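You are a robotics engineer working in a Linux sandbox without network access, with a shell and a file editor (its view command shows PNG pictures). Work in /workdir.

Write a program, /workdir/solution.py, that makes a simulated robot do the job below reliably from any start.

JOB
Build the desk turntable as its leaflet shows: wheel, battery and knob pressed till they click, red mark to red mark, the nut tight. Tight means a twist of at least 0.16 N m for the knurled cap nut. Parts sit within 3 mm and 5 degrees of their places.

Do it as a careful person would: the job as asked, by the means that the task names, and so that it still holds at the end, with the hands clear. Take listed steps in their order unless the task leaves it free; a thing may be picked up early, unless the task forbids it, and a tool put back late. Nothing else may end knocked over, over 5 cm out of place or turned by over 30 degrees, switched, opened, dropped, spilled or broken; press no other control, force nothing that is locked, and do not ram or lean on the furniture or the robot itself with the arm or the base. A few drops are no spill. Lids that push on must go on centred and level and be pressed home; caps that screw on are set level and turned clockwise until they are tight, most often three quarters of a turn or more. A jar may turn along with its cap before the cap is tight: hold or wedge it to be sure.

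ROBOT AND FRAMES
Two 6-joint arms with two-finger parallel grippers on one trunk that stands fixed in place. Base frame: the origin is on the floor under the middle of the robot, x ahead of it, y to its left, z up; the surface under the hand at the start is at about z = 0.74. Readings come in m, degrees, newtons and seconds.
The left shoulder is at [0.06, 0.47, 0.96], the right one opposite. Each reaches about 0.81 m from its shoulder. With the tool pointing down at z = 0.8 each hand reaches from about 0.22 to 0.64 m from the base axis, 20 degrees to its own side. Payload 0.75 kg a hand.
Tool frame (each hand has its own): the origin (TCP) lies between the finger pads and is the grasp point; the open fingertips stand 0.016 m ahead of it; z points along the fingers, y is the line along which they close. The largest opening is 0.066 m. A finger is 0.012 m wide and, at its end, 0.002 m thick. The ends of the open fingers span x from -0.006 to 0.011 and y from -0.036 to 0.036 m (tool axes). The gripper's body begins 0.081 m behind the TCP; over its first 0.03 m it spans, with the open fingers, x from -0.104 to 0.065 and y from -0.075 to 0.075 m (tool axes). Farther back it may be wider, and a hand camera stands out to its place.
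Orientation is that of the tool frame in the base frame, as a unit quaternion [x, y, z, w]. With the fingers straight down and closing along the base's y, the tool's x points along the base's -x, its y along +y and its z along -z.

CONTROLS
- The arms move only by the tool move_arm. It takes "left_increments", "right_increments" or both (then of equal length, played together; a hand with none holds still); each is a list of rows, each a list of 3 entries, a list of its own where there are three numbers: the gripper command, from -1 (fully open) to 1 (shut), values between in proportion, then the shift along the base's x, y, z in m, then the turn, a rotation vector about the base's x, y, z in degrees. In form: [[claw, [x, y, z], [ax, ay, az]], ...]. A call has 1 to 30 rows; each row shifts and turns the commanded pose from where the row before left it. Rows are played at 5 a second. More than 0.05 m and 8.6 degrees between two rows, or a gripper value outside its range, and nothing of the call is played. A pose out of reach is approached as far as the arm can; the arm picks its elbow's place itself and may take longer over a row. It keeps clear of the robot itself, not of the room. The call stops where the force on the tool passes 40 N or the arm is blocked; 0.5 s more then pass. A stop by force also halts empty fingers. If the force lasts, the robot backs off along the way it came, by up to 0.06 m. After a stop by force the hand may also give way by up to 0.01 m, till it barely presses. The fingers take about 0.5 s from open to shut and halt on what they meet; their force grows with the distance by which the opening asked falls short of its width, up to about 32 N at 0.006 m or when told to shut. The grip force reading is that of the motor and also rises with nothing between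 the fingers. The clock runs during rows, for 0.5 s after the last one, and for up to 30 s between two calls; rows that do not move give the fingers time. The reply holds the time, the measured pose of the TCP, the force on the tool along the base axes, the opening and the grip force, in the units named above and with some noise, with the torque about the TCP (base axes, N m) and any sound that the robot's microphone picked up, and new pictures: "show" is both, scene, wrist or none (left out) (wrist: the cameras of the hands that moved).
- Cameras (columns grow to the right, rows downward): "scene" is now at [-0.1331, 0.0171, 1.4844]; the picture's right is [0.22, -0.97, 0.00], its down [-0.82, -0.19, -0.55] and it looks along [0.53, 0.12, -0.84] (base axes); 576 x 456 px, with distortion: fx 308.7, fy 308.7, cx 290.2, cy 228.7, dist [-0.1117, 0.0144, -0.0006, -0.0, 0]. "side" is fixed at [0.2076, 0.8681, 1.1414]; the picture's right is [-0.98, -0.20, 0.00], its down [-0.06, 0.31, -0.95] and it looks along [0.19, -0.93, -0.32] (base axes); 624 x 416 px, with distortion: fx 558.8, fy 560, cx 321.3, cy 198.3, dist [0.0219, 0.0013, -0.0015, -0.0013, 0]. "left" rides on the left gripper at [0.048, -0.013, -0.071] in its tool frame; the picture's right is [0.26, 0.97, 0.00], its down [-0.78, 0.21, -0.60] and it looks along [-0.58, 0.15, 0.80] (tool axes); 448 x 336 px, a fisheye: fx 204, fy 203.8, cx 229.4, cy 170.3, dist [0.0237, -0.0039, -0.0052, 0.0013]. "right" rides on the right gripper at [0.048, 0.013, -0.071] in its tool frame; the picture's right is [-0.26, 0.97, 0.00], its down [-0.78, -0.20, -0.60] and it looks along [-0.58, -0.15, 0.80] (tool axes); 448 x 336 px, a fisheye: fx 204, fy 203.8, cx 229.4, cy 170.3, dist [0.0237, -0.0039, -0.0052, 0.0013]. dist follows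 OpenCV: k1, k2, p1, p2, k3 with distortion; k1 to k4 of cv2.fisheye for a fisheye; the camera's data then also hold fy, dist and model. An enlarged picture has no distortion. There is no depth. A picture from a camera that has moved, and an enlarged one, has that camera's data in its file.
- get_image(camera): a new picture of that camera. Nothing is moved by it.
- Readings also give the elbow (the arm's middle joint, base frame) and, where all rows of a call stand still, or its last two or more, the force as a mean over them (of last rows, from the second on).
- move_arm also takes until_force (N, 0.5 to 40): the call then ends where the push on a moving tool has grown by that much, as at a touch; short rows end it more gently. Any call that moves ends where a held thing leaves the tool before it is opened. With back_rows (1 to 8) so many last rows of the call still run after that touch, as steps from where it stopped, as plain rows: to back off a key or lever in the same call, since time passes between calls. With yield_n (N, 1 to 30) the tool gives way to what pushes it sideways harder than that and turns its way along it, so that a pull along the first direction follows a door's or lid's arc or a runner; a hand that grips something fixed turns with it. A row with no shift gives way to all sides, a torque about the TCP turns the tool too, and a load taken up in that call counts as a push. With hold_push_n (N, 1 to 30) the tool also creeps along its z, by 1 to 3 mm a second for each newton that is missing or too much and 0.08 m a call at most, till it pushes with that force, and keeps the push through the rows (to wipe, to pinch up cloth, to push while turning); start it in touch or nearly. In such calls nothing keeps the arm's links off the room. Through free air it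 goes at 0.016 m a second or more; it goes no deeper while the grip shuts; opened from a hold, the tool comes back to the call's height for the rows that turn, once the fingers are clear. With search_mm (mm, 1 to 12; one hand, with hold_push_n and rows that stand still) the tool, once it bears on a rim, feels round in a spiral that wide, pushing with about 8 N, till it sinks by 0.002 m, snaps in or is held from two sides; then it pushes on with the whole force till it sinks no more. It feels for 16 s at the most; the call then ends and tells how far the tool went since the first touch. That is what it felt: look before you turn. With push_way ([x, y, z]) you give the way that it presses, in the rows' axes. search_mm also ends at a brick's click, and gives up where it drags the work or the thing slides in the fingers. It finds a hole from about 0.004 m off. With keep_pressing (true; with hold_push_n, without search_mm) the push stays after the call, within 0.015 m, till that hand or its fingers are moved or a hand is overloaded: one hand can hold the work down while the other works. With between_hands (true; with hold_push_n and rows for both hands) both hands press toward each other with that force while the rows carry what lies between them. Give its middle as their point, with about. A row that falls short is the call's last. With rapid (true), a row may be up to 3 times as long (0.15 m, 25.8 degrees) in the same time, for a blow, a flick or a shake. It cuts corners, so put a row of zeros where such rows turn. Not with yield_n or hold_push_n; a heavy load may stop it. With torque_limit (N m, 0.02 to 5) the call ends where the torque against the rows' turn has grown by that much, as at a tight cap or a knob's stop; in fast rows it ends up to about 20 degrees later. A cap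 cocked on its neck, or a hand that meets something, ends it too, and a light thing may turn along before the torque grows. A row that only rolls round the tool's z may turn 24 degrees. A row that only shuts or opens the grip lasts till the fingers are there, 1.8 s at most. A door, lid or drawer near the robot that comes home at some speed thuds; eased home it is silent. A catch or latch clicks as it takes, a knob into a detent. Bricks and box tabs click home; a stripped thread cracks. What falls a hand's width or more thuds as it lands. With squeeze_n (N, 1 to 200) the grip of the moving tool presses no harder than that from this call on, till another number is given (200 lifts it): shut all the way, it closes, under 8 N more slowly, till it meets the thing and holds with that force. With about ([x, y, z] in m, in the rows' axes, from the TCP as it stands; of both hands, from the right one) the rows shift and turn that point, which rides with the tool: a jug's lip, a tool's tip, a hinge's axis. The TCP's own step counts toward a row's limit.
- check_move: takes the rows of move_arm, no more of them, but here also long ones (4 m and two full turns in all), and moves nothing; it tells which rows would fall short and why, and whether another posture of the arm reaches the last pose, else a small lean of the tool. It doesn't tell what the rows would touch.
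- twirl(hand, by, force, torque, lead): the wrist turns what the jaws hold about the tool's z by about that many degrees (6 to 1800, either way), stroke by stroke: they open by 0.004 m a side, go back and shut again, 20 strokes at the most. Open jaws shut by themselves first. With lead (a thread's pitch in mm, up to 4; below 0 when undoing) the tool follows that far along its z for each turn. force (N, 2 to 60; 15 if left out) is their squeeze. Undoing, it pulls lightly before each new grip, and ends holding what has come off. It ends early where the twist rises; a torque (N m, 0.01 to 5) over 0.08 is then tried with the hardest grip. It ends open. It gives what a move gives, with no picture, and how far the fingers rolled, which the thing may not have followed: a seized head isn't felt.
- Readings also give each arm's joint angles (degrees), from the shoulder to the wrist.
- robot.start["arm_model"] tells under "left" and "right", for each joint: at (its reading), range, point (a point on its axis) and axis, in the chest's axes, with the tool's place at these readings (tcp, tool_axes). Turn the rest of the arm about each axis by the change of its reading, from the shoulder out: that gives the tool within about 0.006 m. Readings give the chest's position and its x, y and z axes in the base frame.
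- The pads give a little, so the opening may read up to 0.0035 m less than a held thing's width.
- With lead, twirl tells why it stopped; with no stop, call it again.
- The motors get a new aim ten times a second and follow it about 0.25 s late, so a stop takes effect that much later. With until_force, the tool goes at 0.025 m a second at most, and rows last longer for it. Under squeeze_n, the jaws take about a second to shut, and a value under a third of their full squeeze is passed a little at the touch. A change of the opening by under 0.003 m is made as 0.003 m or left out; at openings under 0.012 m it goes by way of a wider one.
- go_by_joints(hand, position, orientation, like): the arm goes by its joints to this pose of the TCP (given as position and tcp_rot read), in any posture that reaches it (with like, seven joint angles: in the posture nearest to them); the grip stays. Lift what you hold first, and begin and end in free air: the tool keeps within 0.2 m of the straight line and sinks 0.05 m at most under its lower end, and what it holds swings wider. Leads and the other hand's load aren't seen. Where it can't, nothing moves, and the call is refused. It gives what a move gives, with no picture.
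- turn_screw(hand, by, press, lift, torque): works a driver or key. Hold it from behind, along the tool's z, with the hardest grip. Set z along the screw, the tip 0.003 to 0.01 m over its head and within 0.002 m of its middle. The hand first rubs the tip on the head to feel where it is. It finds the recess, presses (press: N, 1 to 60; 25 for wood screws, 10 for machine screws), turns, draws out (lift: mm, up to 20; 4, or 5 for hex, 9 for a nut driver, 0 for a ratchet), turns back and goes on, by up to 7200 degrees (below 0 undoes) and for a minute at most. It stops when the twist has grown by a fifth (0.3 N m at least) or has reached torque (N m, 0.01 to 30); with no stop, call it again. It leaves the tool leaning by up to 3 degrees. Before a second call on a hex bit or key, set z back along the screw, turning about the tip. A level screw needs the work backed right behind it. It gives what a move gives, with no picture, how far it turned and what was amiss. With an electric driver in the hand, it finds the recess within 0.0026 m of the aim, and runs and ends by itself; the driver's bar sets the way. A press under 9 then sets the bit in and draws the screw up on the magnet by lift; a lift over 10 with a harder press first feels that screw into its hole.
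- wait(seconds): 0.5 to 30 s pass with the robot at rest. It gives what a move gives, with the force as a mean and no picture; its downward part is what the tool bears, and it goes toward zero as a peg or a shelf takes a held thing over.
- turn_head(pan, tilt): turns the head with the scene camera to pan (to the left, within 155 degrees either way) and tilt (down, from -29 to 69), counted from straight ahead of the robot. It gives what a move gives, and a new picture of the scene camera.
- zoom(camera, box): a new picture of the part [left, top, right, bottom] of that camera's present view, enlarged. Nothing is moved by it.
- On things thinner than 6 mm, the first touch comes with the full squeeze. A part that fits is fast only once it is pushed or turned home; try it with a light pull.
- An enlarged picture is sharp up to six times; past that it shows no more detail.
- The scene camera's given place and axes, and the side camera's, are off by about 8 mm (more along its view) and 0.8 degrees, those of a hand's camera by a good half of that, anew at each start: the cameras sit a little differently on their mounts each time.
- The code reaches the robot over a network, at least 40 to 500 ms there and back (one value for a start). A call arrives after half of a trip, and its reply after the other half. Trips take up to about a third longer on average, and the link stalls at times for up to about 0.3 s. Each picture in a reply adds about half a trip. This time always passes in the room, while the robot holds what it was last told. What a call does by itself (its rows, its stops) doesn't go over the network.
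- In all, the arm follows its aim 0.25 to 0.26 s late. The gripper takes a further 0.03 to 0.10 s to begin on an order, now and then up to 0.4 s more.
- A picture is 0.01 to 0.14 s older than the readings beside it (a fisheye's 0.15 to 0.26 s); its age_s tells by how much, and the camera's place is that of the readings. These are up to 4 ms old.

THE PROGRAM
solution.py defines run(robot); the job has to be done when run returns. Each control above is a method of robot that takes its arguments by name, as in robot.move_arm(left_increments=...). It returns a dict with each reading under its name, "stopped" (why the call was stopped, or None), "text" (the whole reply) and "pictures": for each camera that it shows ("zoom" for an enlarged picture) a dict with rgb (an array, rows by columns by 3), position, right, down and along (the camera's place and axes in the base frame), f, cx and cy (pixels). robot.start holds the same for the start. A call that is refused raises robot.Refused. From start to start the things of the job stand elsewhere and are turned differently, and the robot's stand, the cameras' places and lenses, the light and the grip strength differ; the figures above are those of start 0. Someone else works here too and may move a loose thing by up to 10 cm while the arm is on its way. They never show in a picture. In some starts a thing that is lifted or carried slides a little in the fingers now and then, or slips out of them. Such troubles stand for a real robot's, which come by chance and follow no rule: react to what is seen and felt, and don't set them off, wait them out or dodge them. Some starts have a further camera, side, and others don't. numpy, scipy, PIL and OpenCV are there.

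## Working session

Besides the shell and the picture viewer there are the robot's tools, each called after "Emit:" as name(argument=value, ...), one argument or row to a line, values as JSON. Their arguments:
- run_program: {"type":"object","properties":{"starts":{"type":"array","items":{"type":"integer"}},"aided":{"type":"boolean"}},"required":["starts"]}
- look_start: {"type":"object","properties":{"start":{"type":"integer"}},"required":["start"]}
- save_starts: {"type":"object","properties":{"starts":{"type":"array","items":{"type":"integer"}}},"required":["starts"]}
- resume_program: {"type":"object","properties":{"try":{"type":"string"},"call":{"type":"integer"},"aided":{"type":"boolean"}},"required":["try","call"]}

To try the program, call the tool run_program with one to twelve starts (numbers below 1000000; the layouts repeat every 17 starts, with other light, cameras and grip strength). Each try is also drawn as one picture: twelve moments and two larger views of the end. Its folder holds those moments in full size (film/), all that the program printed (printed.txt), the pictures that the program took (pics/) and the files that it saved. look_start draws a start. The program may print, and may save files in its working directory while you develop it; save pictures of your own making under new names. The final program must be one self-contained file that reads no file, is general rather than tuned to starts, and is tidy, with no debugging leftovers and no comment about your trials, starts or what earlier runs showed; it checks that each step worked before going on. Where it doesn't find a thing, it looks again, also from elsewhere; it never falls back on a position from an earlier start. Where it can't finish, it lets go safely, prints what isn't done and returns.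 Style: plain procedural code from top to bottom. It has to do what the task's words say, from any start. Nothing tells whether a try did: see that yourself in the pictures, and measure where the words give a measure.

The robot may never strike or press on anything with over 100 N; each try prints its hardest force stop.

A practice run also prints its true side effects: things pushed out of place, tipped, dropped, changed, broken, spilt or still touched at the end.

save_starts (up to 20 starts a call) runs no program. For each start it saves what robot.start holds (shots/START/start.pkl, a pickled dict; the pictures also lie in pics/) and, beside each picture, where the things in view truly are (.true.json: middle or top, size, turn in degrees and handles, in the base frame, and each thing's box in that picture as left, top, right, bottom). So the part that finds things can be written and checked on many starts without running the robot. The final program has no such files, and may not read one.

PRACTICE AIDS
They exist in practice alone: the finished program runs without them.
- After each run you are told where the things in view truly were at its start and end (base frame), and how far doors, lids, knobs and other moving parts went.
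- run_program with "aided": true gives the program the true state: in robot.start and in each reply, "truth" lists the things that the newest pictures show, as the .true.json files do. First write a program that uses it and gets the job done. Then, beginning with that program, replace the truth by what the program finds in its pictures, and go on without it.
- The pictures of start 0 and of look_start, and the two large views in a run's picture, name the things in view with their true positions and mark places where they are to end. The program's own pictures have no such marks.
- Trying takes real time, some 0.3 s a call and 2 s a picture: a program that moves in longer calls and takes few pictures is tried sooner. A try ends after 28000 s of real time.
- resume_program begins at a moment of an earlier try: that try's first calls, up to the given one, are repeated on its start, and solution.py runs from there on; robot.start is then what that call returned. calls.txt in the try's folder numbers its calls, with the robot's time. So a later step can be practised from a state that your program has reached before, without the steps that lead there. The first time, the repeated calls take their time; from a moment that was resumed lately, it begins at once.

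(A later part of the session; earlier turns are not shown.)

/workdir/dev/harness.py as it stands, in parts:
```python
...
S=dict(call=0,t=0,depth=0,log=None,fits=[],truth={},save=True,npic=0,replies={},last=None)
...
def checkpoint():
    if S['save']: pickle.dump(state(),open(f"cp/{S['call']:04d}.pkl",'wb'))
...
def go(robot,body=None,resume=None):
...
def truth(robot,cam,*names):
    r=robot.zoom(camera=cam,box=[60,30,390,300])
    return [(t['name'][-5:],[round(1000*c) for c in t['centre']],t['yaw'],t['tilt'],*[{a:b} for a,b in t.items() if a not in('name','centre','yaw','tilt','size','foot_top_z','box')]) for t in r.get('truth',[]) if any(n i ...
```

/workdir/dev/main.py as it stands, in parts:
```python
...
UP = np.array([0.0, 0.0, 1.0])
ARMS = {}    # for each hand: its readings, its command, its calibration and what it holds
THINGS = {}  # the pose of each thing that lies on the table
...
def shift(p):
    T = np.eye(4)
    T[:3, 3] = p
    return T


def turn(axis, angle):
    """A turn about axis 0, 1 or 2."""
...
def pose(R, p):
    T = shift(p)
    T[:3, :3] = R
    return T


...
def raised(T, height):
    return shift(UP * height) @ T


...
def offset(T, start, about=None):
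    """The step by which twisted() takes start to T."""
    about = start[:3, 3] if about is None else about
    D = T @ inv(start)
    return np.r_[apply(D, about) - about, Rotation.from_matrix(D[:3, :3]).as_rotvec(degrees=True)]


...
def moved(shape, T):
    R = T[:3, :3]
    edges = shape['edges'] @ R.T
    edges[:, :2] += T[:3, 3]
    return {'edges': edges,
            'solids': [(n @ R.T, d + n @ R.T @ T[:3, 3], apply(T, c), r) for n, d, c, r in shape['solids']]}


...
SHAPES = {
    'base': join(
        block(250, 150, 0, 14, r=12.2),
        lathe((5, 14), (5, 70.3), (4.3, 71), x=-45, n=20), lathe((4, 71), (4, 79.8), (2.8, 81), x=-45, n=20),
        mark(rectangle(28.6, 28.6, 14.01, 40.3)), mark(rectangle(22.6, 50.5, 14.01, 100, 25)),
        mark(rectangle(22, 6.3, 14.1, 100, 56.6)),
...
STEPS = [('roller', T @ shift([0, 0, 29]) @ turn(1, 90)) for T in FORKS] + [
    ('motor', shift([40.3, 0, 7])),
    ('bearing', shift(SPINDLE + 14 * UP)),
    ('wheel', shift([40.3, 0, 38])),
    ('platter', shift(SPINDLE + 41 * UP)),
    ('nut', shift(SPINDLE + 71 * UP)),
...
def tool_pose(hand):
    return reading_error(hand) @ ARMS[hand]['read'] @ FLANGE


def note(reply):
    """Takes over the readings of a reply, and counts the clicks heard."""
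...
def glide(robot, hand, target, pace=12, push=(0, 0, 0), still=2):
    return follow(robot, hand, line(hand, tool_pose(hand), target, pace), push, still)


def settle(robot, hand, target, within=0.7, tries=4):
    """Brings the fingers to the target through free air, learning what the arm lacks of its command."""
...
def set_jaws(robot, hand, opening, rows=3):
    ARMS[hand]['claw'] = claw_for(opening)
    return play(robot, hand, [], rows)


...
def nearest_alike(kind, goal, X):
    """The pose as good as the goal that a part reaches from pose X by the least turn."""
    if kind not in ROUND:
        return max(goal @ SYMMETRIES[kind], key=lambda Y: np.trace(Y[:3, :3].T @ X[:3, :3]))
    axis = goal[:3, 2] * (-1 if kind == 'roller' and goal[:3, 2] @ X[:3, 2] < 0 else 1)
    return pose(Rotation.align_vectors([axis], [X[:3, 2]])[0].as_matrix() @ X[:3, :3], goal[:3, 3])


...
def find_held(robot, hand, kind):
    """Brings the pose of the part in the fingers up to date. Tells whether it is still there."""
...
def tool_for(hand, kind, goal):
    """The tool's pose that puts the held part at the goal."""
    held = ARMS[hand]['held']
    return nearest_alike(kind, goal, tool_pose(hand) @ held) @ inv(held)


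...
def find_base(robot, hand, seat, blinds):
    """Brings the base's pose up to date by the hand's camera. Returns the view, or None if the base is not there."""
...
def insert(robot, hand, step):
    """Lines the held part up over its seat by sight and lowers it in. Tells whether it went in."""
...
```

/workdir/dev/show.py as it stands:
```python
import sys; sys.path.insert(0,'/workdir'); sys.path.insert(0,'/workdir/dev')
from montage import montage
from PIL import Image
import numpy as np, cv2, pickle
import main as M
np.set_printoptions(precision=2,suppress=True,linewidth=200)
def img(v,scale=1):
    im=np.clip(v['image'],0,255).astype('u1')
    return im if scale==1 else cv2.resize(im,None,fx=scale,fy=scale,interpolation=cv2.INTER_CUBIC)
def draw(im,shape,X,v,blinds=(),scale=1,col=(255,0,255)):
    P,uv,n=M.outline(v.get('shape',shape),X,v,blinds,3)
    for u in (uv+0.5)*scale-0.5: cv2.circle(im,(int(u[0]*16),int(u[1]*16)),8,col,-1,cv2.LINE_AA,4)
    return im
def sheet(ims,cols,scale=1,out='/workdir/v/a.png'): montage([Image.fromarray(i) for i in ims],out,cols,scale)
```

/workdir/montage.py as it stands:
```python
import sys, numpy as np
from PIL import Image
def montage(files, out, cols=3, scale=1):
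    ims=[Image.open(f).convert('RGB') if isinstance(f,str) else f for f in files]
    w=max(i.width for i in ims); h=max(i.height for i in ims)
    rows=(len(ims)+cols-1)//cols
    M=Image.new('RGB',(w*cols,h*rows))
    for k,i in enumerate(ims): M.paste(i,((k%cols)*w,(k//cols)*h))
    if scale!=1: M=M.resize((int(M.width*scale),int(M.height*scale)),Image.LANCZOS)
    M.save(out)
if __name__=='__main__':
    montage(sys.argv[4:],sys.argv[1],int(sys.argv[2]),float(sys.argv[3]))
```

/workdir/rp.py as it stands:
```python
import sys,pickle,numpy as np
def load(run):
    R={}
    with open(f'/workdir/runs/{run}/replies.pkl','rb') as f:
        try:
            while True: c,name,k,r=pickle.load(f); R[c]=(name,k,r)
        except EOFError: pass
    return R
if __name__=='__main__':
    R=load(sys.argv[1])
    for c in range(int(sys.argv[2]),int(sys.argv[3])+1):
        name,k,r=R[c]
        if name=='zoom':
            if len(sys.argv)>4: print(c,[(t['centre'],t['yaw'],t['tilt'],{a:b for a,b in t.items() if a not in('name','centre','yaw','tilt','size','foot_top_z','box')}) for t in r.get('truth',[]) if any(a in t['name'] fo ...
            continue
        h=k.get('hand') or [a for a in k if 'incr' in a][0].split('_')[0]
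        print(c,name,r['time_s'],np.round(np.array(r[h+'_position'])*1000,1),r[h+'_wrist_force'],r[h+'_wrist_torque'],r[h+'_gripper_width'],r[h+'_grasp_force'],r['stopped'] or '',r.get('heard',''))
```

Emit:
resume_program(
  try="010_start9",
  call=386,
  aided=true,
)

```text
start 9: the program ran to its end; ended at 878 s after 109 calls; force stops 0; side effects: none; picture: runs/013_start9/film.png
truly, at the start (base frame, m): turntable base middle [0.484, -0.009, 0.781], turned -81.0 degrees; roller middle [0.325, -0.019, 0.752], turned -98.0 degrees; roller middle [0.51, 0.236, 0.752], turned 71.0 degrees; roller middle [0.296, 0.061, 0.752], turned 167.0 degrees; brass bearing middle [0.337, 0.227, 0.754], turned -109.0 degrees; stepper motor middle [0.303, 0.132, 0.76], turned 114.0 degrees; dotted platter middle [0.498, -0.281, 0.755], turned -9.0 degrees; wheel guard middle [0.328, -0.12, 0.768], turned -80.0 degrees; drive wheel middle [0.262, 0.234, 0.747], turned -52.0 degrees; knurled cap nut middle [0.267, 0.011, 0.748], turned -41.0 degrees; battery pack middle [0.316, -0.183, 0.751], turned -106.0 degrees; speed knob middle [0.317, -0.25, 0.75], turned -159.0 degrees; roller holder middle [0.473, 0.185, 0.756], turned -90.0 degrees; white plug middle [0.296, -0.429, 0.746], turned 0.0 degrees; white plug middle [0.25, -0.429, 0.746], turned 0.0 degrees; green plug middle [0.355, -0.429, 0.745], turned 0.0 degrees
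truly, at the end (base frame, m): turntable base middle [0.336, -0.101, 0.781], turned -66.0 degrees; roller middle [0.298, -0.013, 0.77], turned -66.0 degrees; stepper motor middle [0.353, -0.138, 0.768], turned -156.0 degrees; dotted platter middle [0.318, -0.06, 0.797], turned 38.0 degrees; wheel guard middle [0.603, -0.193, 0.768], turned -59.0 degrees; drive wheel middle [0.353, -0.138, 0.786], turned -63.0 degrees; knurled cap nut middle [0.318, -0.06, 0.82], turned 41.0 degrees; battery pack middle [0.375, -0.298, 0.751], turned -120.0 degrees; speed knob middle [0.315, -0.256, 0.75], turned -162.0 degrees; roller holder middle [0.473, 0.185, 0.756], turned -90.0 degrees; laser module middle [0.408, 0.52, 0.761], turned -90.0 degrees; copper heat sink middle [0.408, 0.45, 0.757], turned -84.0 degrees; laser window middle [0.473, 0.5, 0.747], turned -90.0 degrees; turntable leaflet middle [0.748, -0.017, 0.873], turned -84.0 degrees; scan head chassis middle [0.458, 0.7, 0.763], turned -90.0 degrees; card and screw holder middle [0.568, 0.485, 0.748], turned -90.0 degrees
 None None [-3.  -3.1 19.8] w 0.0266 q 165.1 lag -0.62 T 0.08 F [-0.2, -0.3, -0.7] 
814.2 None None [ 3.8 -0.5 25. ] w 0.0242 q -134.7 lag -0.27 T -0.01 F [-4.8, -8.6, -1.1] [([364, -95, 781], -73.0), ([351, -52, 820], 34.0)]
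815.8 stopped in row 1 (right hand): the held thing left the tool; the commanded pose is now the measured one None [ 6.4  1.1 27.2] w 0.0 q -133.1 lag 0.00 T 0.0 F [1.1, 2.2, -0.5] 
817.5 None None [ 6.6 -0.9 27. ] w 0.0 q -103.1 lag -0.41 T 0.03 F [-3.6, -5.0, -2.0] 
819.4 None None [ 6.3 -1.  28.8] w 0.0 q -72.7 lag -0.44 T -0.02 F [-4.4, -6.3, -0.9] [([364, -95, 781], -73.0), ([351, -52, 820], 34.0)]
821.6 None None [ 6.4  0.3 33.2] w 0.0 q -42.6 lag -0.27 T 0.06 F [-5.6, -7.5, 1.0] 
823.5 None None [ 5.5  0.4 32. ] w 0.0 q -12.7 lag -0.37 T 0.01 F [-4.9, -7.5, -0.8] 
825.2 None None [ 4.6  1.9 33.2] w 0.0 q 16.8 lag -0.64 T 0.08 F [-4.9, -8.2, 1.0] [([364, -95, 781], -73.0), ([351, -52, 820], 34.0)]
827.4 None None [ 4.1  2.6 33.2] w 0.0 q 46.2 lag -0.76 T 0.05 F [-3.7, -4.7, 1.0] 
829.2 None None [ 4.6  2.7 33.1] w 0.0 q 75.5 lag -0.84 T 0.02 F [-1.8, -2.8, 4.3] 
831.0 None None [ 4.7  3.2 29.1] w 0.0 q 105.5 lag -0.42 T 0.09 F [-2.0, -1.6, 0.3] [([364, -95, 781], -73.0), ([351, -52, 820], 34.0)]
833.2 None None [ 5.5  2.3 25.3] w 0.0 q 135.1 lag -0.58 T 0.02 F [5.6, 7.4, 2.2] 
846.8 None None [ 0.  -0.4 23.6] w 0.0 q -132.7 lag -0.37 T -0.02 F [1.1, 0.4, 2.4] [([349, -101, 781], -69.0), ([333, -59, 820], 38.0)]
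848.9 None None [ 0.5 -1.8 23.3] w 0.0 q -102.0 lag -0.34 T 0.01 F [-4.3, -6.0, 0.6] 
850.7 None None [-0.9 -1.9 23.1] w 0.0 q -71.7 lag -0.44 T 0.05 F [-4.4, -7.3, -0.6] 
852.5 None None [-1.2 -2.2 22.6] w 0.0 q -41.3 lag -0.17 T -0.02 F [-4.9, -8.7, 0.2] [([349, -101, 781], -69.0), ([333, -59, 820], 38.0)]
854.6 None None [-1.7 -1.7 22.3] w 0.0 q -11.5 lag -0.42 T 0.0 F [-4.2, -7.0, 0.0] 
856.4 None None [-3.5 -0.7 22.4] w 0.0 q 17.7 lag -0.92 T 0.06 F [-6.2, -8.0, -0.2] 
858.1 None None [-3.4  0.4 23.7] w 0.0 q 47.4 lag -0.77 T 0.07 F [-4.9, -7.8, -0.6] [([349, -101, 781], -69.0), ([333, -59, 820], 38.0)]
860.3 None None [-3.5  0.9 23.6] w 0.0 q 76.9 lag -0.48 T 0.03 F [-1.5, -2.3, 2.1] 
862.1 None None [-3.2  1.3 20.2] w 0.0 q 106.4 lag -0.63 T 0.02 F [-1.9, -1.3, 0.1] 
863.9 None None [-4.2  1.1 16. ] w 0.0 q 136.2 lag -0.68 T 0.0 F [3.3, 4.4, 1.0] [([349, -101, 781], -69.0), ([333, -59, 820], 38.0)]
866.1 None None [-3.7 -1.  10.6] w 0.0 q 166.1 lag -0.74 T 0.03 F [6.1, 8.0, -0.6] 
done 7 calls 495 t 878.0 real 246
```

```bash
cd /workdir && cat runs/013*/printed.txt | cut -c1-200 | head -22; ./lg 013_start9 0 9999 'settle|<<' | head -20
```

```text
704.3 None None [-0.8 -0.3 27.6] w 0.0269 q 164.1 lag -0.83 T 0.08 F [-4.1, -3.4, 13.1] [([373, -94, 781], -76.0), ([362, -51, 827], -143.0)]
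717.3 None None [-2.3 -1.  28.2] w 0.0269 q 164.5 lag -0.83 T 0.05 F [4.2, 6.7, -0.8] [([372, -96, 781], -75.0), ([360, -53, 826], -111.0)]
731.8 None None [ 0.2  3.8 28.1] w 0.0266 q 164.2 lag -1.14 T 0.03 F [0.8, 1.6, 0.1] [([372, -94, 781], -76.0), ([361, -50, 825], -79.0)]
744.5 None None [-2.1 -0.2 25.6] w 0.0269 q 164.4 lag -1.05 T 0.03 F [1.5, 1.8, -3.2] [([372, -95, 781], -75.0), ([360, -52, 824], -48.0)]
757.3 None None [-0.4  4.  25.4] w 0.0266 q 164.4 lag -1.08 T 0.0 F [-3.0, -2.2, -0.2] [([372, -94, 781], -76.0), ([361, -50, 823], -16.0)]
770.2 None None [-1.1 -0.4 24.1] w 0.0266 q 164.5 lag -0.85 T 0.01 F [4.7, 7.2, -1.4] [([372, -96, 781], -76.0), ([361, -52, 822], 16.0)]
784.3 None None [-3.  -2.3 20.8] w 0.0266 q -134.6 lag -0.53 T 0.1 F [-3.5, -5.5, -1.4] [([372, -97, 781], -75.0), ([360, -53, 822], -13.0)]
786.5 None None [-3.  -2.2 20.7] w 0.0264 q -104.7 lag -0.62 T 0.05 F [-1.0, -1.5, -0.4] 
788.3 None None [-3.2 -2.6 20.7] w 0.0264 q -74.7 lag -0.66 T 0.05 F [-3.3, -3.1, -0.8] 
790.1 None None [-3.2 -2.6 20.5] w 0.0264 q -44.7 lag -0.73 T 0.01 F [1.9, 3.6, 0.8] [([371, -98, 781], -75.0), ([360, -54, 821], -102.0)]
792.2 None None [-3.  -2.5 20.3] w 0.0264 q -14.5 lag -0.47 T -0.02 F [2.4, 4.0, -0.6] 
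794.0 None None [-3.4 -3.1 20.6] w 0.0266 q 15.2 lag -0.70 T -0.01 F [1.6, 1.6, -0.2] 
795.8 None None [-3.2 -3.3 20.5] w 0.0266 q 45.5 lag -0.42 T 0.01 F [-2.0, -3.3, -0.5] [([371, -98, 781], -75.0), ([359, -55, 821], 168.0)]
797.9 None None [-3.4 -3.4 20. ] w 0.0266 q 75.2 lag -0.62 T 0.02 F [-0.1, -1.0, 0.5] 
799.7 None None [-3.4 -3.5 19.9] w 0.0266 q 105.2 lag -0.55 T 0.03 F [0.8, 1.0, -0.3] 
801.5 None None [-3.4 -3.4 19.9] w 0.0266 q 135.1 lag -0.64 T 0.05 F [-5.0, -7.1, -1.8] [([371, -98, 781], -75.0), ([359, -54, 821], 79.0)]
803.6 None None [-3.  -3.1 19.8] w 0.0266 q 165.1 lag -0.62 T 0.08 F [-0.2, -0.3, -0.7] 
814.2 None None [ 3.8 -0.5 25. ] w 0.0242 q -134.7 lag -0.27 T -0.01 F [-4.8, -8.6, -1.1] [([364, -95, 781], -73.0), ([351, -52, 820], 34.0)]
815.8 stopped in row 1 (right hand): the held thing left the tool; the commanded pose is now the measured one None [ 6.4  1.1 27.2] w 0.0 q -133.1 lag 0.00 T 0.0 F [1.1, 2.2, -0.5] 
817.5 None None [ 6.6 -0.9 27. ] w 0.0 q -103.1 lag -0.41 T 0.03 F [-3.6, -5.0, -2.0] 
819.4 None None [ 6.3 -1.  28.8] w 0.0 q -72.7 lag -0.44 T -0.02 F [-4.4, -6.3, -0.9] [([364, -95, 781], -73.0), ([351, -52, 820], 34.0)]
821.6 None None [ 6.4  0.3 33.2] w 0.0 q -42.6 lag -0.27 T 0.06 F [-5.6, -7.5, 1.0] 
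394 = settle err[-0.3 0.5 -0. 0.1 -0. 0. ] F[-0.4 -0.1 -1.2]
400 = settle err[ 0.1 -0.8 -0.2 -0.1 0.2 0. ] F[ 6.5 7. -2.8]
407 = settle err[-0.4 0.9 1.1 0. -0.2 -0.1] F[-4.7 -7.2 0.5]
413 = settle err[-0.5 -0.8 -0.8 -0. -0. 0.3] F[ 6. 9.3 -1.8]
419 = settle err[-0.1 0.8 0.6 0.1 -0.1 0.3] F[-6.5 -7.7 1. ]
425 = settle err[-0.2 -0.1 -0.3 -0.1 0.1 0.2] F[ 5.4 8.1 -1.9]
433 = settle err[-2.2 -2.1 -3.2 -0.2 0.4 -0.1] F[ 1.7 3.7 -1.7]
452 = settle err[ 0.8 0.2 1.2 0.1 -0.1 0.4] F[-1.5 -2.5 -0.9]
456 << move_arm stopped in row 1 (right hand): the held thing the tool; the commanded pose is now the measured one stopped in row 1 (right hand): the held thing left the 
473 = settle err[ 0.2 0.8 3.9 0.2 -0. 0.2] F[-0.6 -0.8 1.5]
494 = settle err[ 0.2 1.1 1.5 0.2 0.1 -0.1] F[-2. -2.9 -3. ]
```

```bash
cd /workdir && python3 rp.py 013_start9 426 458 | cut -c1-200; ls runs/013_start9/film runs/013_start9/pics | head -60
```

```text
426 move_arm 766.5 [362.7 -50.1 836.6] [5.3, 8.9, -0.3] [-0.01, 0.11, 0.04] 0.0266 29.7  
427 move_arm 770.2 [362.  -51.2 835.9] [4.7, 7.2, -1.4] [-0.16, 0.13, 0.01] 0.0266 30.2  
429 move_arm 772.2 [362.5 -51.5 836.1] [1.5, 3.2, -2.1] [-0.02, -0.07, 0.03] 0.0396 0.1  
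430 move_arm 775.9 [363.1 -51.6 836.8] [0.2, 1.8, -3.7] [0.14, -0.08, 0.0] 0.0396 0.1  
431 move_arm 777.5 [364.3 -49.4 836.8] [-5.1, -6.5, 0.3] [0.05, -0.11, 0.05] 0.0396 0.0  
432 move_arm 779.1 [364.5 -49.4 837. ] [2.0, 2.3, -0.9] [0.15, -0.1, 0.04] 0.0396 0.1  
433 move_arm 780.7 [361.2 -52.4 832.5] [1.7, 3.7, -1.7] [-0.01, -0.03, -0.05] 0.0396 0.0  
434 move_arm 782.5 [360.9 -52.3 832.6] [1.5, 2.3, 0.1] [0.06, -0.05, 0.01] 0.0266 29.7  
435 move_arm 784.3 [359.8 -52.7 832.5] [-3.5, -5.5, -1.4] [0.23, -0.2, 0.1] 0.0266 30.3  
437 move_arm 786.5 [359.8 -52.3 832.4] [-1.0, -1.5, -0.4] [0.22, 0.02, 0.05] 0.0264 29.5  
438 move_arm 788.3 [359.9 -52.4 832.4] [-3.3, -3.1, -0.8] [0.26, -0.09, 0.05] 0.0264 30.3  
439 move_arm 790.1 [360.1 -52.3 832.2] [1.9, 3.6, 0.8] [-0.14, 0.36, 0.01] 0.0264 29.7  
441 move_arm 792.2 [360.6 -52.2 832. ] [2.4, 4.0, -0.6] [-0.04, 0.19, -0.02] 0.0264 29.3  
442 move_arm 794.0 [360.5 -53.1 832.3] [1.6, 1.6, -0.2] [0.01, 0.13, -0.01] 0.0266 30.3  
443 move_arm 795.8 [360.8 -53.6 832.2] [-2.0, -3.3, -0.5] [0.2, -0.02, 0.01] 0.0266 30.1  
445 move_arm 797.9 [360.6 -54.  831.8] [-0.1, -1.0, 0.5] [0.12, 0.06, 0.02] 0.0266 29.8  
446 move_arm 799.7 [360.4 -54.3 831.7] [0.8, 1.0, -0.3] [-0.02, 0.14, 0.03] 0.0266 30.5  
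447 move_arm 801.5 [360.1 -54.3 831.6] [-5.0, -7.1, -1.8] [0.07, -0.06, 0.05] 0.0266 29.8  
449 move_arm 803.6 [360.2 -54.  831.5] [-0.2, -0.3, -0.7] [-0.01, 0.16, 0.08] 0.0266 29.7  
450 move_arm 805.2 [360.4 -53.6 831.6] [2.6, 3.4, -0.7] [-0.2, 0.13, 0.02] 0.0396 0.2  
451 move_arm 809.0 [361.9 -53.2 832.4] [1.2, 1.1, -1.0] [0.02, 0.02, 0.02] 0.0396 0.0  
452 move_arm 810.7 [364.2 -50.1 835.9] [-1.5, -2.5, -0.9] [0.0, 0.04, -0.01] 0.0396 0.1  
453 move_arm 812.4 [364.6 -50.1 836.1] [-1.7, -4.2, 0.0] [0.08, 0.03, -0.01] 0.0264 30.3  
454 move_arm 814.2 [366.5 -50.8 836.8] [-4.8, -8.6, -1.1] [0.07, -0.21, -0.01] 0.0242 30.2  
456 move_arm 815.8 [369.1 -49.1 839. ] [1.1, 2.2, -0.5] [0.04, 0.03, 0.0] 0.0 23.3 stopped in row 1 (right hand): the held thing left the tool; the commanded pose is now the measured one 
457 move_arm 817.5 [369.4 -50.8 838.8] [-3.6, -5.0, -2.0] [0.19, -0.06, 0.03] 0.0 23.4  
458 move_arm 819.4 [369.4 -50.6 840.7] [-4.4, -6.3, -0.9] [0.21, -0.07, -0.02] 0.0 23.9  
runs/013_start9/film:
00_684s.png
01_684s.png
02_723s.png
03_723s.png
04_763s.png
05_763s.png
06_804s.png
07_804s.png
08_847s.png
09_847s.png
10_878s.png
11_878s.png

runs/013_start9/pics:
437_zoom.json
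437_zoom.png
438_zoom.json
438_zoom.png
447_zoom.json
447_zoom.png
453_zoom.json
453_zoom.png
461_zoom.json
461_zoom.png
467_zoom.json
467_zoom.png
473_zoom.json
473_zoom.png
480_zoom.json
480_zoom.png
488_zoom.json
488_zoom.png
492_zoom.json
492_zoom.png
496_zoom.json
496_zoom.png
500_zoom.json
500_zoom.png
508_zoom.json
508_zoom.png
512_zoom.json
512_zoom.png
516_zoom.json
516_zoom.png
520_zoom.json
520_zoom.png
530_zoom.json
530_zoom.png
534_zoom.json
534_zoom.png
538_zoom.json
538_zoom.png
542_zoom.json
542_zoom.png
```

View /workdir/runs/013_start9/film.png

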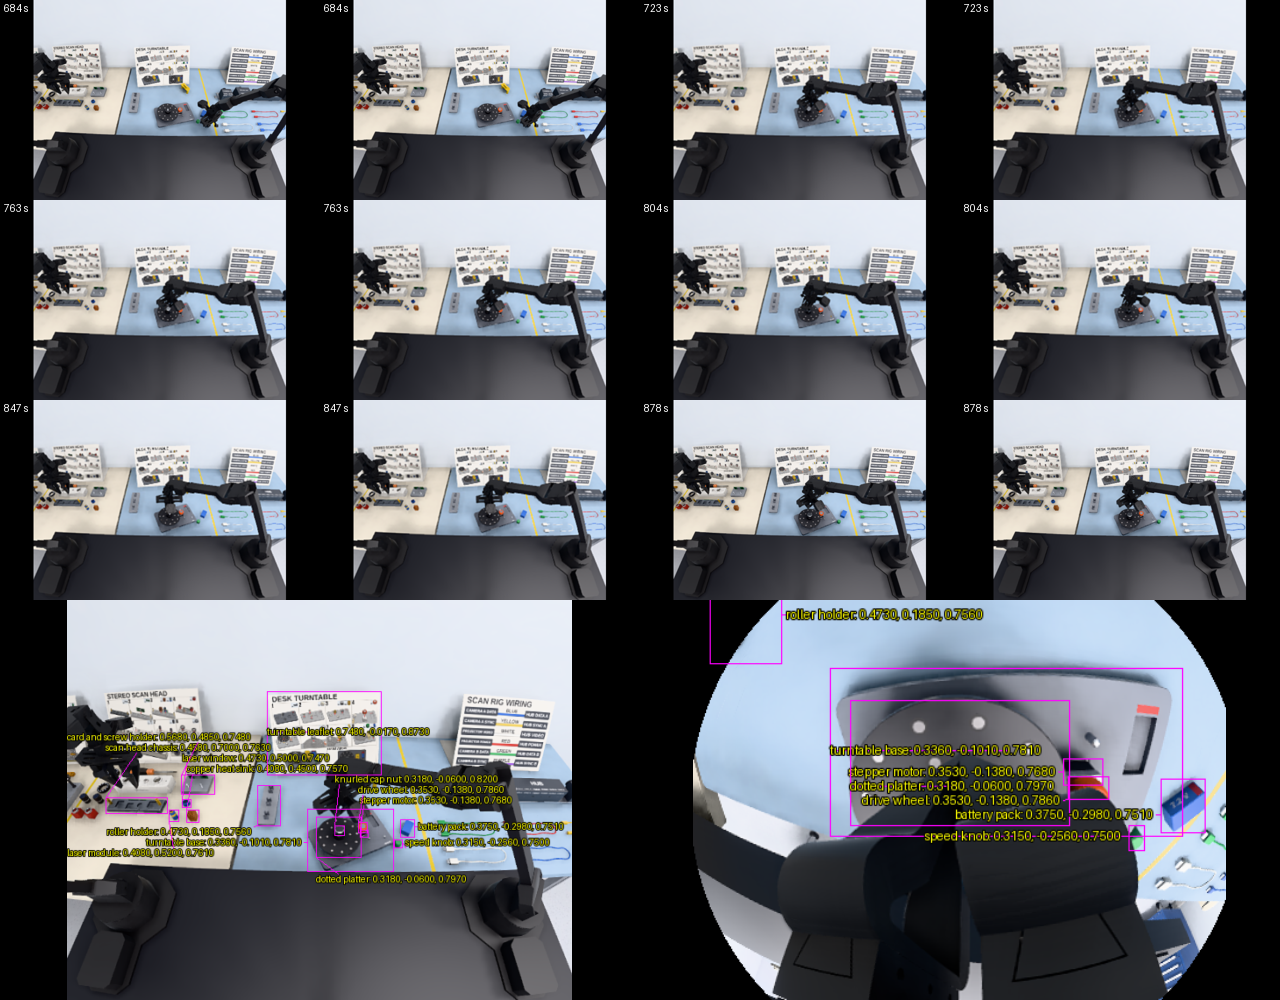

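```bash
cd /workdir && cat > solution.py <<'E'
import sys; sys.path.insert(0,'/workdir/dev')
import harness as H
from main import *
import main as M
def roll(robot,hand,angle,step=23,pre=0,post=0,**o):
    arm=ARMS[hand]; n=int(abs(angle)/step)+1; z=arm['command'][:3,2]; q0=arm['joints'][5]
    Z=[[arm['claw'],[0,0,0],[0,0,0]]]
    r=note(robot.move_arm(**{hand+'_increments':Z*pre+[[arm['claw'],[0,0,0],(z*angle/n).tolist()]]*n+Z*post},**o))
    arm['command']=arm['read'] if r['stopped'] else arm['command']@turn(2,angle)
    return r
def body(robot):
    hand='right'; kind,seat=STEPS[7]; arm=ARMS[hand]
    M.find_held(robot,hand,kind); M.find_base(robot,hand,seat,moved(SHAPES[kind],tool_pose(hand)@arm['held'])['solids'])
    target=tool_for(hand,kind,THINGS['base']@seat)
    M.settle(robot,hand,raised(target,12.5),within=0.6,tries=6)
    M.glide(robot,hand,raised(target,7.5),pace=2,push=-1*UP)
    def show(r,t=True): print(r['time_s'],r['stopped'],r.get('heard'),(tool_pose(hand)-THINGS['base']@seat)[:3,3],'w',r['right_gripper_width'],'q',r['right_joint angles'][-1],'lag %.2f'%offset(arm['command'],arm['read'])[5],'T',r['right_wrist_torque'][2],'F',r['right_wrist_force'],[(x[1],x[2]) for x in H.truth(robot,hand,'nut','base')] if t else '',flush=True)
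    for k in range(9):
        if k<7: r=roll(robot,hand,165-arm['joints'][5],step=23); show(r)
        else:
            print('FINE',H.S['call']); H.checkpoint()
            for j in range(16):
                r=roll(robot,hand,20,step=7,post=2); show(r)
                if abs(r['right_wrist_torque'][2])>0.4: return
            return
        X=tool_pose(hand)@arm['held']
        M.set_jaws(robot,hand,42,3)
        r=roll(robot,hand,-165-arm['joints'][5])
        arm['held']=inv(tool_pose(hand))@X
        M.find_held(robot,hand,kind)
        X=tool_pose(hand)@arm['held']
        T=tool_pose(hand); c=X[:3,3].copy(); c[2]=max(c[2]+3,THINGS['base'][2,3]+76)
        goal=nearest_alike('nut',pose(np.diag([1,-1,-1.]),c),T)@shift([-1,0,-17])
        M.settle(robot,hand,goal,within=1,tries=3)
        arm['held']=inv(tool_pose(hand))@X; arm['held'][1,3]=0
        M.set_jaws(robot,hand,0,4)
def run(robot):
    H.go(robot,body,resume=('010_start9',386))
E
```

```text
(no output)
```

Emit:
resume_program(
  try="010_start9",
  call=386,
  aided=true,
)

```text
start 9: the program ran to its end; ended at 829 s after 91 calls; force stops 0; side effects: none; picture: runs/014_start9/film.png
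truly, at the start (base frame, m): turntable base middle [0.484, -0.009, 0.781], turned -81.0 degrees; roller middle [0.325, -0.019, 0.752], turned -98.0 degrees; roller middle [0.51, 0.236, 0.752], turned 71.0 degrees; roller middle [0.296, 0.061, 0.752], turned 167.0 degrees; brass bearing middle [0.337, 0.227, 0.754], turned -109.0 degrees; stepper motor middle [0.303, 0.132, 0.76], turned 114.0 degrees; dotted platter middle [0.498, -0.281, 0.755], turned -9.0 degrees; wheel guard middle [0.328, -0.12, 0.768], turned -80.0 degrees; drive wheel middle [0.262, 0.234, 0.747], turned -52.0 degrees; knurled cap nut middle [0.267, 0.011, 0.748], turned -41.0 degrees; battery pack middle [0.316, -0.183, 0.751], turned -106.0 degrees; speed knob middle [0.317, -0.25, 0.75], turned -159.0 degrees; roller holder middle [0.473, 0.185, 0.756], turned -90.0 degrees; white plug middle [0.296, -0.429, 0.746], turned 0.0 degrees; white plug middle [0.25, -0.429, 0.746], turned 0.0 degrees; green plug middle [0.355, -0.429, 0.745], turned 0.0 degrees
truly, at the end (base frame, m): turntable base middle [0.341, -0.119, 0.781], turned -84.0 degrees; roller middle [0.332, -0.025, 0.77], turned -85.0 degrees; stepper motor middle [0.345, -0.16, 0.768], turned -174.0 degrees; dotted platter middle [0.337, -0.075, 0.797], turned 20.0 degrees; wheel guard middle [0.603, -0.193, 0.768], turned -59.0 degrees; drive wheel middle [0.345, -0.16, 0.786], turned -82.0 degrees; knurled cap nut middle [0.337, -0.074, 0.82], turned 6.0 degrees; battery pack middle [0.375, -0.298, 0.751], turned -120.0 degrees; speed knob middle [0.317, -0.259, 0.75], turned -160.0 degrees; roller holder middle [0.473, 0.185, 0.756], turned -90.0 degrees; laser module middle [0.408, 0.52, 0.761], turned -90.0 degrees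; copper heat sink middle [0.408, 0.45, 0.757], turned -84.0 degrees; laser window middle [0.473, 0.5, 0.747], turned -90.0 degrees; scan head chassis middle [0.458, 0.7, 0.763], turned -90.0 degrees; card and screw holder middle [0.568, 0.485, 0.748], turned -90.0 degrees; green plug middle [0.355, -0.429, 0.745], turned 0.0 degrees
4.7  -4.2  20.8] w 0.0266 q 164.3 lag -0.19 T 0.08 F [-0.7, -2.0, 0.5] [([362, -97, 781], -72.0), ([348, -55, 821], 51.0)]
FINE 445
796.6 None None [-16.6  -3.7  22.5] w 0.0266 q -144.9 lag -0.85 T 0.21 F [1.0, 0.3, -2.6] [([362, -97, 781], -72.0), ([348, -54, 821], 32.0)]
798.7 None None [-16.2  -4.3  22.3] w 0.0266 q -125.1 lag -1.21 T 0.32 F [4.4, 3.7, -1.3] [([356, -100, 781], -80.0), ([348, -56, 820], 13.0)]
800.9 None None [-17.5  -3.3  22.6] w 0.0269 q -104.5 lag -0.74 T 0.17 F [2.9, 4.7, -1.5] [([355, -100, 781], -81.0), ([348, -56, 820], 10.0)]
803.1 None None [-18.3  -3.   23. ] w 0.0269 q -85.0 lag -1.11 T 0.24 F [0.0, -1.1, -3.3] [([354, -102, 781], -82.0), ([348, -58, 820], 9.0)]
805.2 None None [-17.1  -3.   23.6] w 0.0266 q -64.4 lag -0.66 T 0.19 F [1.0, 1.1, -2.8] [([354, -103, 781], -82.0), ([348, -59, 820], 8.0)]
807.4 None None [-17.2  -2.4  23.5] w 0.0269 q -45.0 lag -1.17 T 0.23 F [5.5, 8.5, 0.3] [([351, -107, 781], -84.0), ([347, -62, 820], 7.0)]
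809.5 None None [-17.3  -3.1  23.9] w 0.025 q -24.2 lag -0.39 T 0.1 F [0.7, 3.1, -3.2] [([346, -112, 781], -85.0), ([342, -67, 820], 6.0)]
811.3 stopped in row 3 (right hand): the held thing left the tool; the commanded pose is now the measured one None [-18.5  -1.4  25.4] w 0.0 q -11.8 lag 0.00 T -0.06 F [-0.2, 0.3, -0.5] [([341, -119, 781], -84.0), ([337, -74, 820], 6.0)]
813.5 None None [-16.9  -1.7  25.4] w 0.0 q 8.0 lag -0.31 T 0.02 F [3.3, 3.0, 2.3] [([341, -119, 781], -84.0), ([337, -74, 820], 6.0)]
815.6 None None [-18.8  -1.1  25.5] w 0.0 q 28.5 lag -0.41 T 0.04 F [-0.7, -1.8, -0.6] [([341, -119, 781], -84.0), ([337, -74, 820], 6.0)]
817.8 None None [-19.2  -2.1  26.9] w 0.0 q 48.3 lag -0.70 T 0.02 F [-2.8, -5.6, -1.0] [([341, -119, 781], -84.0), ([337, -74, 820], 6.0)]
819.9 None None [-18.6  -1.7  28.9] w 0.0 q 68.8 lag -0.50 T 0.02 F [-3.0, -4.4, 0.7] [([341, -119, 781], -84.0), ([337, -74, 820], 6.0)]
822.1 None None [-18.   -0.1  30.2] w 0.0 q 88.7 lag -0.43 T 0.02 F [-3.9, -7.4, 0.0] [([341, -119, 781], -84.0), ([337, -74, 820], 6.0)]
824.2 None None [-18.5   0.1  30.4] w 0.0 q 108.4 lag -0.64 T 0.04 F [-3.9, -6.4, 0.7] [([341, -119, 781], -84.0), ([337, -74, 820], 6.0)]
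826.4 None None [-19.4   0.8  30.3] w 0.0 q 128.3 lag -0.62 T 0.06 F [-4.2, -5.8, 0.0] [([341, -119, 781], -84.0), ([337, -74, 820], 6.0)]
828.5 None None [-19.6   1.1  30.6] w 0.0 q 148.0 lag -0.57 T 0.03 F [-5.2, -7.4, 0.0] [([341, -119, 781], -84.0), ([337, -74, 820], 6.0)]
done 7 calls 477 t 828.5 real 183
```

```bash
cd /workdir && cat runs/014*/printed.txt | cut -c1-200 | head -12; ./lg 014_start9 0 9999 'held|<<' | head -20
```

```text
701.2 None None [-0.7  0.3 27.3] w 0.0269 q 164.0 lag -0.81 T 0.02 F [-1.7, -0.9, 13.5] [([373, -94, 781], -76.0), ([362, -50, 827], -144.0)]
716.1 None None [-1.2  0.4 26.9] w 0.0269 q 164.4 lag -0.49 T 0.01 F [-3.6, -4.4, 1.1] [([372, -94, 781], -76.0), ([362, -50, 826], -113.0)]
730.9 None None [-3.5 -1.  26.3] w 0.0269 q 164.1 lag -1.00 T 0.04 F [3.6, 5.5, 0.5] [([371, -95, 781], -75.0), ([360, -51, 825], -80.0)]
744.1 None None [-6.2 -2.3 23.5] w 0.0269 q 164.2 lag -0.70 T 0.03 F [-1.6, -2.3, 6.5] [([369, -96, 781], -75.0), ([357, -52, 824], -46.0)]
757.6 None None [-8.8 -2.6 22.6] w 0.0266 q 164.6 lag -0.47 T 0.06 F [2.0, 2.4, -3.0] [([367, -96, 781], -74.0), ([354, -53, 823], -14.0)]
770.6 None None [-12.9  -4.6  20.7] w 0.0266 q 164.4 lag -0.57 T 0.05 F [0.8, 2.2, 0.6] [([364, -97, 781], -73.0), ([351, -54, 822], 18.0)]
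785.5 None None [-14.7  -4.2  20.8] w 0.0266 q 164.3 lag -0.19 T 0.08 F [-0.7, -2.0, 0.5] [([362, -97, 781], -72.0), ([348, -55, 821], 51.0)]
FINE 445
796.6 None None [-16.6  -3.7  22.5] w 0.0266 q -144.9 lag -0.85 T 0.21 F [1.0, 0.3, -2.6] [([362, -97, 781], -72.0), ([348, -54, 821], 32.0)]
798.7 None None [-16.2  -4.3  22.3] w 0.0266 q -125.1 lag -1.21 T 0.32 F [4.4, 3.7, -1.3] [([356, -100, 781], -80.0), ([348, -56, 820], 13.0)]
800.9 None None [-17.5  -3.3  22.6] w 0.0269 q -104.5 lag -0.74 T 0.17 F [2.9, 4.7, -1.5] [([355, -100, 781], -81.0), ([348, -56, 820], 10.0)]
803.1 None None [-18.3  -3.   23. ] w 0.0269 q -85.0 lag -1.11 T 0.24 F [0.0, -1.1, -3.3] [([354, -102, 781], -82.0), ([348, -58, 820], 9.0)]
387 = find_held nut [[0.76]] [ 2. -0.1 20.2] z[ -0.6 0. -57.3] w26.9
398 = find_held nut [[0.75]] [ 0.1 -0.5 14.9] z[ 0.5 -0.5 -57.3] w42.0
406 = find_held nut [[0.8]] [-0.2 0.9 19.5] z[ 0.8 0. -57.3] w42.0
414 = find_held nut [[0.79]] [-0. -0.2 23.3] z[ 0.9 0.2 -57.3] w42.0
421 = find_held nut [[0.77]] [ 0.1 -0.3 17.3] z[ 0.5 0.1 -57.3] w41.8
428 = find_held nut [[0.77]] [-0.3 -0.1 21.1] z[ 0.7 -0.1 -57.3] w41.8
435 = find_held nut [[0.76]] [-0.3 -0.6 21.1] z[ 0.5 0. -57.3] w41.5
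443 = find_held nut [[0.75]] [ 0. -0.1 20.5] z[ 0.4 -0.2 -57.3] w41.5
460 << move_arm stopped in row 3 (right hand): the held thing the tool; the commanded pose is now the measured one stopped in row 3 (right hand): the held thing left the 
```

```bash
cd /workdir
cat t13.py; cat t10.py; ls runs/010_start12/ov | head -5; ls runs/
```

```text
import sys; sys.path.insert(0,'/workdir/dev')
import harness as H; from show import *
r=H.replay('010_start12',114); r.robot.n=116
v=M.overview(r); M.chart_table(v); print(M.WORLD['mat'])
for t in ([386,203,752],[541,237,752],[415,253,752],[405,-104,750]):
    kind='roller' if t[1]>0 else 'nut'
    p=M.project(v,np.array(t,float)).astype(int); patch=v['image'][p[1]-4:p[1]+5,p[0]-4:p[0]+5]
    print(np.median(patch,(0,1)),np.round(np.median(M.tones(patch),(0,1))*100),M.likeness(kind,M.tones(patch)).mean())
for kind in ('roller','nut'):
  for p in M.candidates(kind,v,()):
    X,q=M.recognise(kind,v,p,0.6*M.SIZES[kind]); print(kind,p,round(q,2),round(M.colour_match(kind,X,v),2),M.plausible(kind,X))
im=img(v); L=M.likeness('roller',M.tones(v['image'])); L2=M.likeness('nut',M.tones(v['image']))
sheet([im,np.dstack([L,L2,M.is_mat(M.tones(v['image']))*0.4]).__mul__(255).astype('u1')],1,1)
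import sys,time; sys.path.insert(0,'/workdir/dev')
from show import *; from truth import things
ims=[]
for s in (18,20,22,30):
    d=pickle.load(open(f'/workdir/runs/009_start{s}/data.pkl','rb')); W=M.WORLD; W.clear(); W['done']={}; M.THINGS.clear()
    it=iter(d['wide'])
    def look(r,c,p,rad):
        if rad>200: return next(it)
        vs=[v for v in d['near'] if M.in_picture(v,M.project(v,p),40) and rad<=100]
        return vs[0] if vs else V[0]
    V=[]; M.look=look; M.park=lambda *a:0; ov=M.__dict__.setdefault('ov',M.overview); M.overview=lambda r:(V.append(ov(r)),V[0])[1]
    t=time.time(); M.survey(None); im=img(V[0]); print(s,round(time.time()-t,1),'missing',[n for n in M.NAMES if n not in M.THINGS],'not still',[n for n in M.THINGS if not M.still_there(n,V[0])])
    for n,X in M.THINGS.items(): draw(im,M.SHAPES[M.kind_of(n)],X,V[0],M.obstacles(n))
    ims.append(im)
    continue
    seen=M.THINGS['base']; S=[]
    for h in M.SIDE: M.ARMS[h]=d[h+' arm']; M.ARMS[h]['zero']=np.zeros(6)
    B=seen
    for h in M.SIDE:
        for v in d[h]:
            M.ARMS[h]['joints']=v['joints']; D=M.reading_error(h); v['camera']=D@v['camera']; v['tool']=D@v['tool']; v['blinds']=M.moved(M.fingers_shape(66),v['tool'])['solids']
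            t=time.time(); X,q=M.sight_base(v,B,50); S.append((h,v['joints'],M.inv(X)@v['tool'])); e=M.offset(X,B); B,mis=M.solve_zeros(S,seen); print(f'   q{q:.2f} |{np.linalg.norm(e[:3]):.1f}mm {np.linalg.norm(e[3:]):.1f}deg| mis{mis:.1f}',end='')
        print('\n  ',M.ARMS[h]['zero'])
    print('  base',B[:3,3],M.heading(B[:,0]),[ (t['centre'],t['yaw']) for t in d['truth'] if 'base' in t['name']])
sheet(ims,2,0.95)
0004_survey.jpg
0052_survey.jpg
0065_inspect.jpg
0072_find_held.jpg
0078_survey.jpg
002_start1
003_start0
004_start0
005_start0
005_start15
005_start9
006_start15
006_start4
007_start0
008_start3
008_start8
009_start18
009_start20
009_start22
009_start30
010_start12
010_start9
011_start9
012_start9
013_start9
014_start9
```

```bash
cd /workdir && python3 t13.py && python3 - <<'E'
import cv2,glob,numpy as np
for f in sorted(glob.glob('/workdir/runs/010_start12/pics/*.png'))[:40]:
    im=cv2.imread(f); print(f.split('/')[-1],im.shape[:2],np.percentile(im,[10,50,90]).round(),round((im.min(2)>245).mean(),2),end=' | ')
E
```

```text
[-0.1   0.03  5.51]
[252.71 253.26 253.85] [10. -3.  5.] 0.051127158
[253.94 254.43 254.49] [10. -3.  5.] 0.055215083
[254.32 254.2  254.12] [10. -3.  5.] 0.08108619
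[250.92 253.89 253.51] [ 9. -3.  5.] 0.8388761
roller [410. 250. 752.] 0.65 0.19 True
roller [370. 204. 752.] 0.66 0.16 True
roller [720. -16. 752.] 0.37 0.0 True
roller [744. -18. 752.] 0.09 0.0 True
roller [710. -90. 752.] 0.67 0.0 True
roller [718. -42. 752.] 0.35 0.0 True
nut [722. -16. 752.] 0.22 0.44 True
nut [744. -20. 752.] 0.15 0.18 True
nut [720. -42. 752.] 0.34 0.3 True
nut [736. 174. 752.] 0.5 0.59 True
nut [722.  12. 752.] 0.34 0.4 True
nut [728.  72. 752.] 0.38 0.59 True
000_left.png (336, 448) [ 17. 179. 243.] 0.0 | 000_right.png (336, 448) [  9. 149. 206.] 0.0 | 000_scene.png (456, 576) [ 43. 221. 255.] 0.37 | 000_side.png (416, 624) [ 50. 183. 229.] 0.0 | 003_scene.png (456, 576) [ 44. 198. 255.] 0.28 | 004_zoom.png (454, 576) [ 65. 213. 255.] 0.12 | 005_zoom.png (454, 576) [ 84. 214. 255.] 0.03 | 006_zoom.png (454, 576) [100. 182. 250.] 0.09 | 007_zoom.png (454, 576) [ 93. 229. 255.] 0.01 | 008_zoom.png (454, 576) [154. 223. 255.] 0.17 | 009_zoom.png (454, 576) [124. 228. 255.] 0.01 | 010_zoom.png (454, 576) [ 96. 217. 255.] 0.01 | 011_zoom.png (454, 576) [165. 224. 255.] 0.01 | 013_zoom.png (454, 576) [114. 208. 254.] 0.08 | 014_zoom.png (454, 576) [139. 247. 255.] 0.29 | 015_zoom.png (454, 576) [126. 233. 255.] 0.01 | 016_zoom.png (454, 576) [179. 246. 255.] 0.24 | 017_zoom.png (454, 576) [166. 245. 255.] 0.36 | 018_zoom.png (454, 576) [180. 252. 255.] 0.44 | 020_zoom.png (454, 576) [161. 232. 255.] 0.01 | 024_zoom.png (448, 448) [ 22. 165. 240.] 0.0 | 026_zoom.png (448, 448) [ 23. 157. 225.] 0.0 | 029_zoom.png (448, 448) [ 27. 167. 234.] 0.0 | 030_zoom.png (448, 448) [ 36. 176. 233.] 0.0 | 032_zoom.png (448, 448) [ 33. 178. 237.] 0.0 | 035_zoom.png (448, 448) [ 31. 164. 229.] 0.0 | 038_zoom.png (448, 448) [ 20. 145. 226.] 0.0 | 044_zoom.png (448, 448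) [ 15. 141. 196.] 0.0 | 046_zoom.png (448, 448) [ 17. 138. 187.] 0.0 | 049_zoom.png (448, 448) [ 19. 141. 191.] 0.0 | 050_zoom.png (448, 448) [ 28. 149. 203.] 0.0 | 052_zoom.png (448, 448) [ 14. 124. 192.] 0.0 | 055_zoom.png (448, 448) [ 17. 131. 189.] 0.0 | 058_zoom.png (448, 448) [ 23. 144. 201.] 0.0 | 061_zoom.png (454, 576) [132. 202. 254.] 0.06 | 062_zoom.png (454, 576) [ 78. 232. 255.] 0.24 | 063_zoom.png (454, 576) [ 91. 219. 255.] 0.03 | 064_zoom.png (454, 576) [100. 182. 250.] 0.09 | 066_zoom.png (454, 576) [ 93. 229. 255.] 0.01 | 067_zoom.png (454, 576) [154. 223. 255.] 0.17 | 
```

```bash
cd /workdir && cat dev/show.py && P=runs/010_start12/pics && ./mo 3 0.75 $P/003_scene.png $P/004_zoom.png $P/005_zoom.png $P/016_zoom.png $P/017_zoom.png $P/018_zoom.png
```

```text
import sys; sys.path.insert(0,'/workdir'); sys.path.insert(0,'/workdir/dev')
from montage import montage
from PIL import Image
import numpy as np, cv2, pickle
import main as M
np.set_printoptions(precision=2,suppress=True,linewidth=200)
def img(v,scale=1):
    im=np.clip(v['image'],0,255).astype('u1')
    return im if scale==1 else cv2.resize(im,None,fx=scale,fy=scale,interpolation=cv2.INTER_CUBIC)
def draw(im,shape,X,v,blinds=(),scale=1,col=(255,0,255)):
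    P,uv,n=M.outline(v.get('shape',shape),X,v,blinds,3)
    for u in (uv+0.5)*scale-0.5: cv2.circle(im,(int(u[0]*16),int(u[1]*16)),8,col,-1,cv2.LINE_AA,4)
    return im
def sheet(ims,cols,scale=1,out='/workdir/v/a.png'): montage([Image.fromarray(i) for i in ims],out,cols,scale)
```

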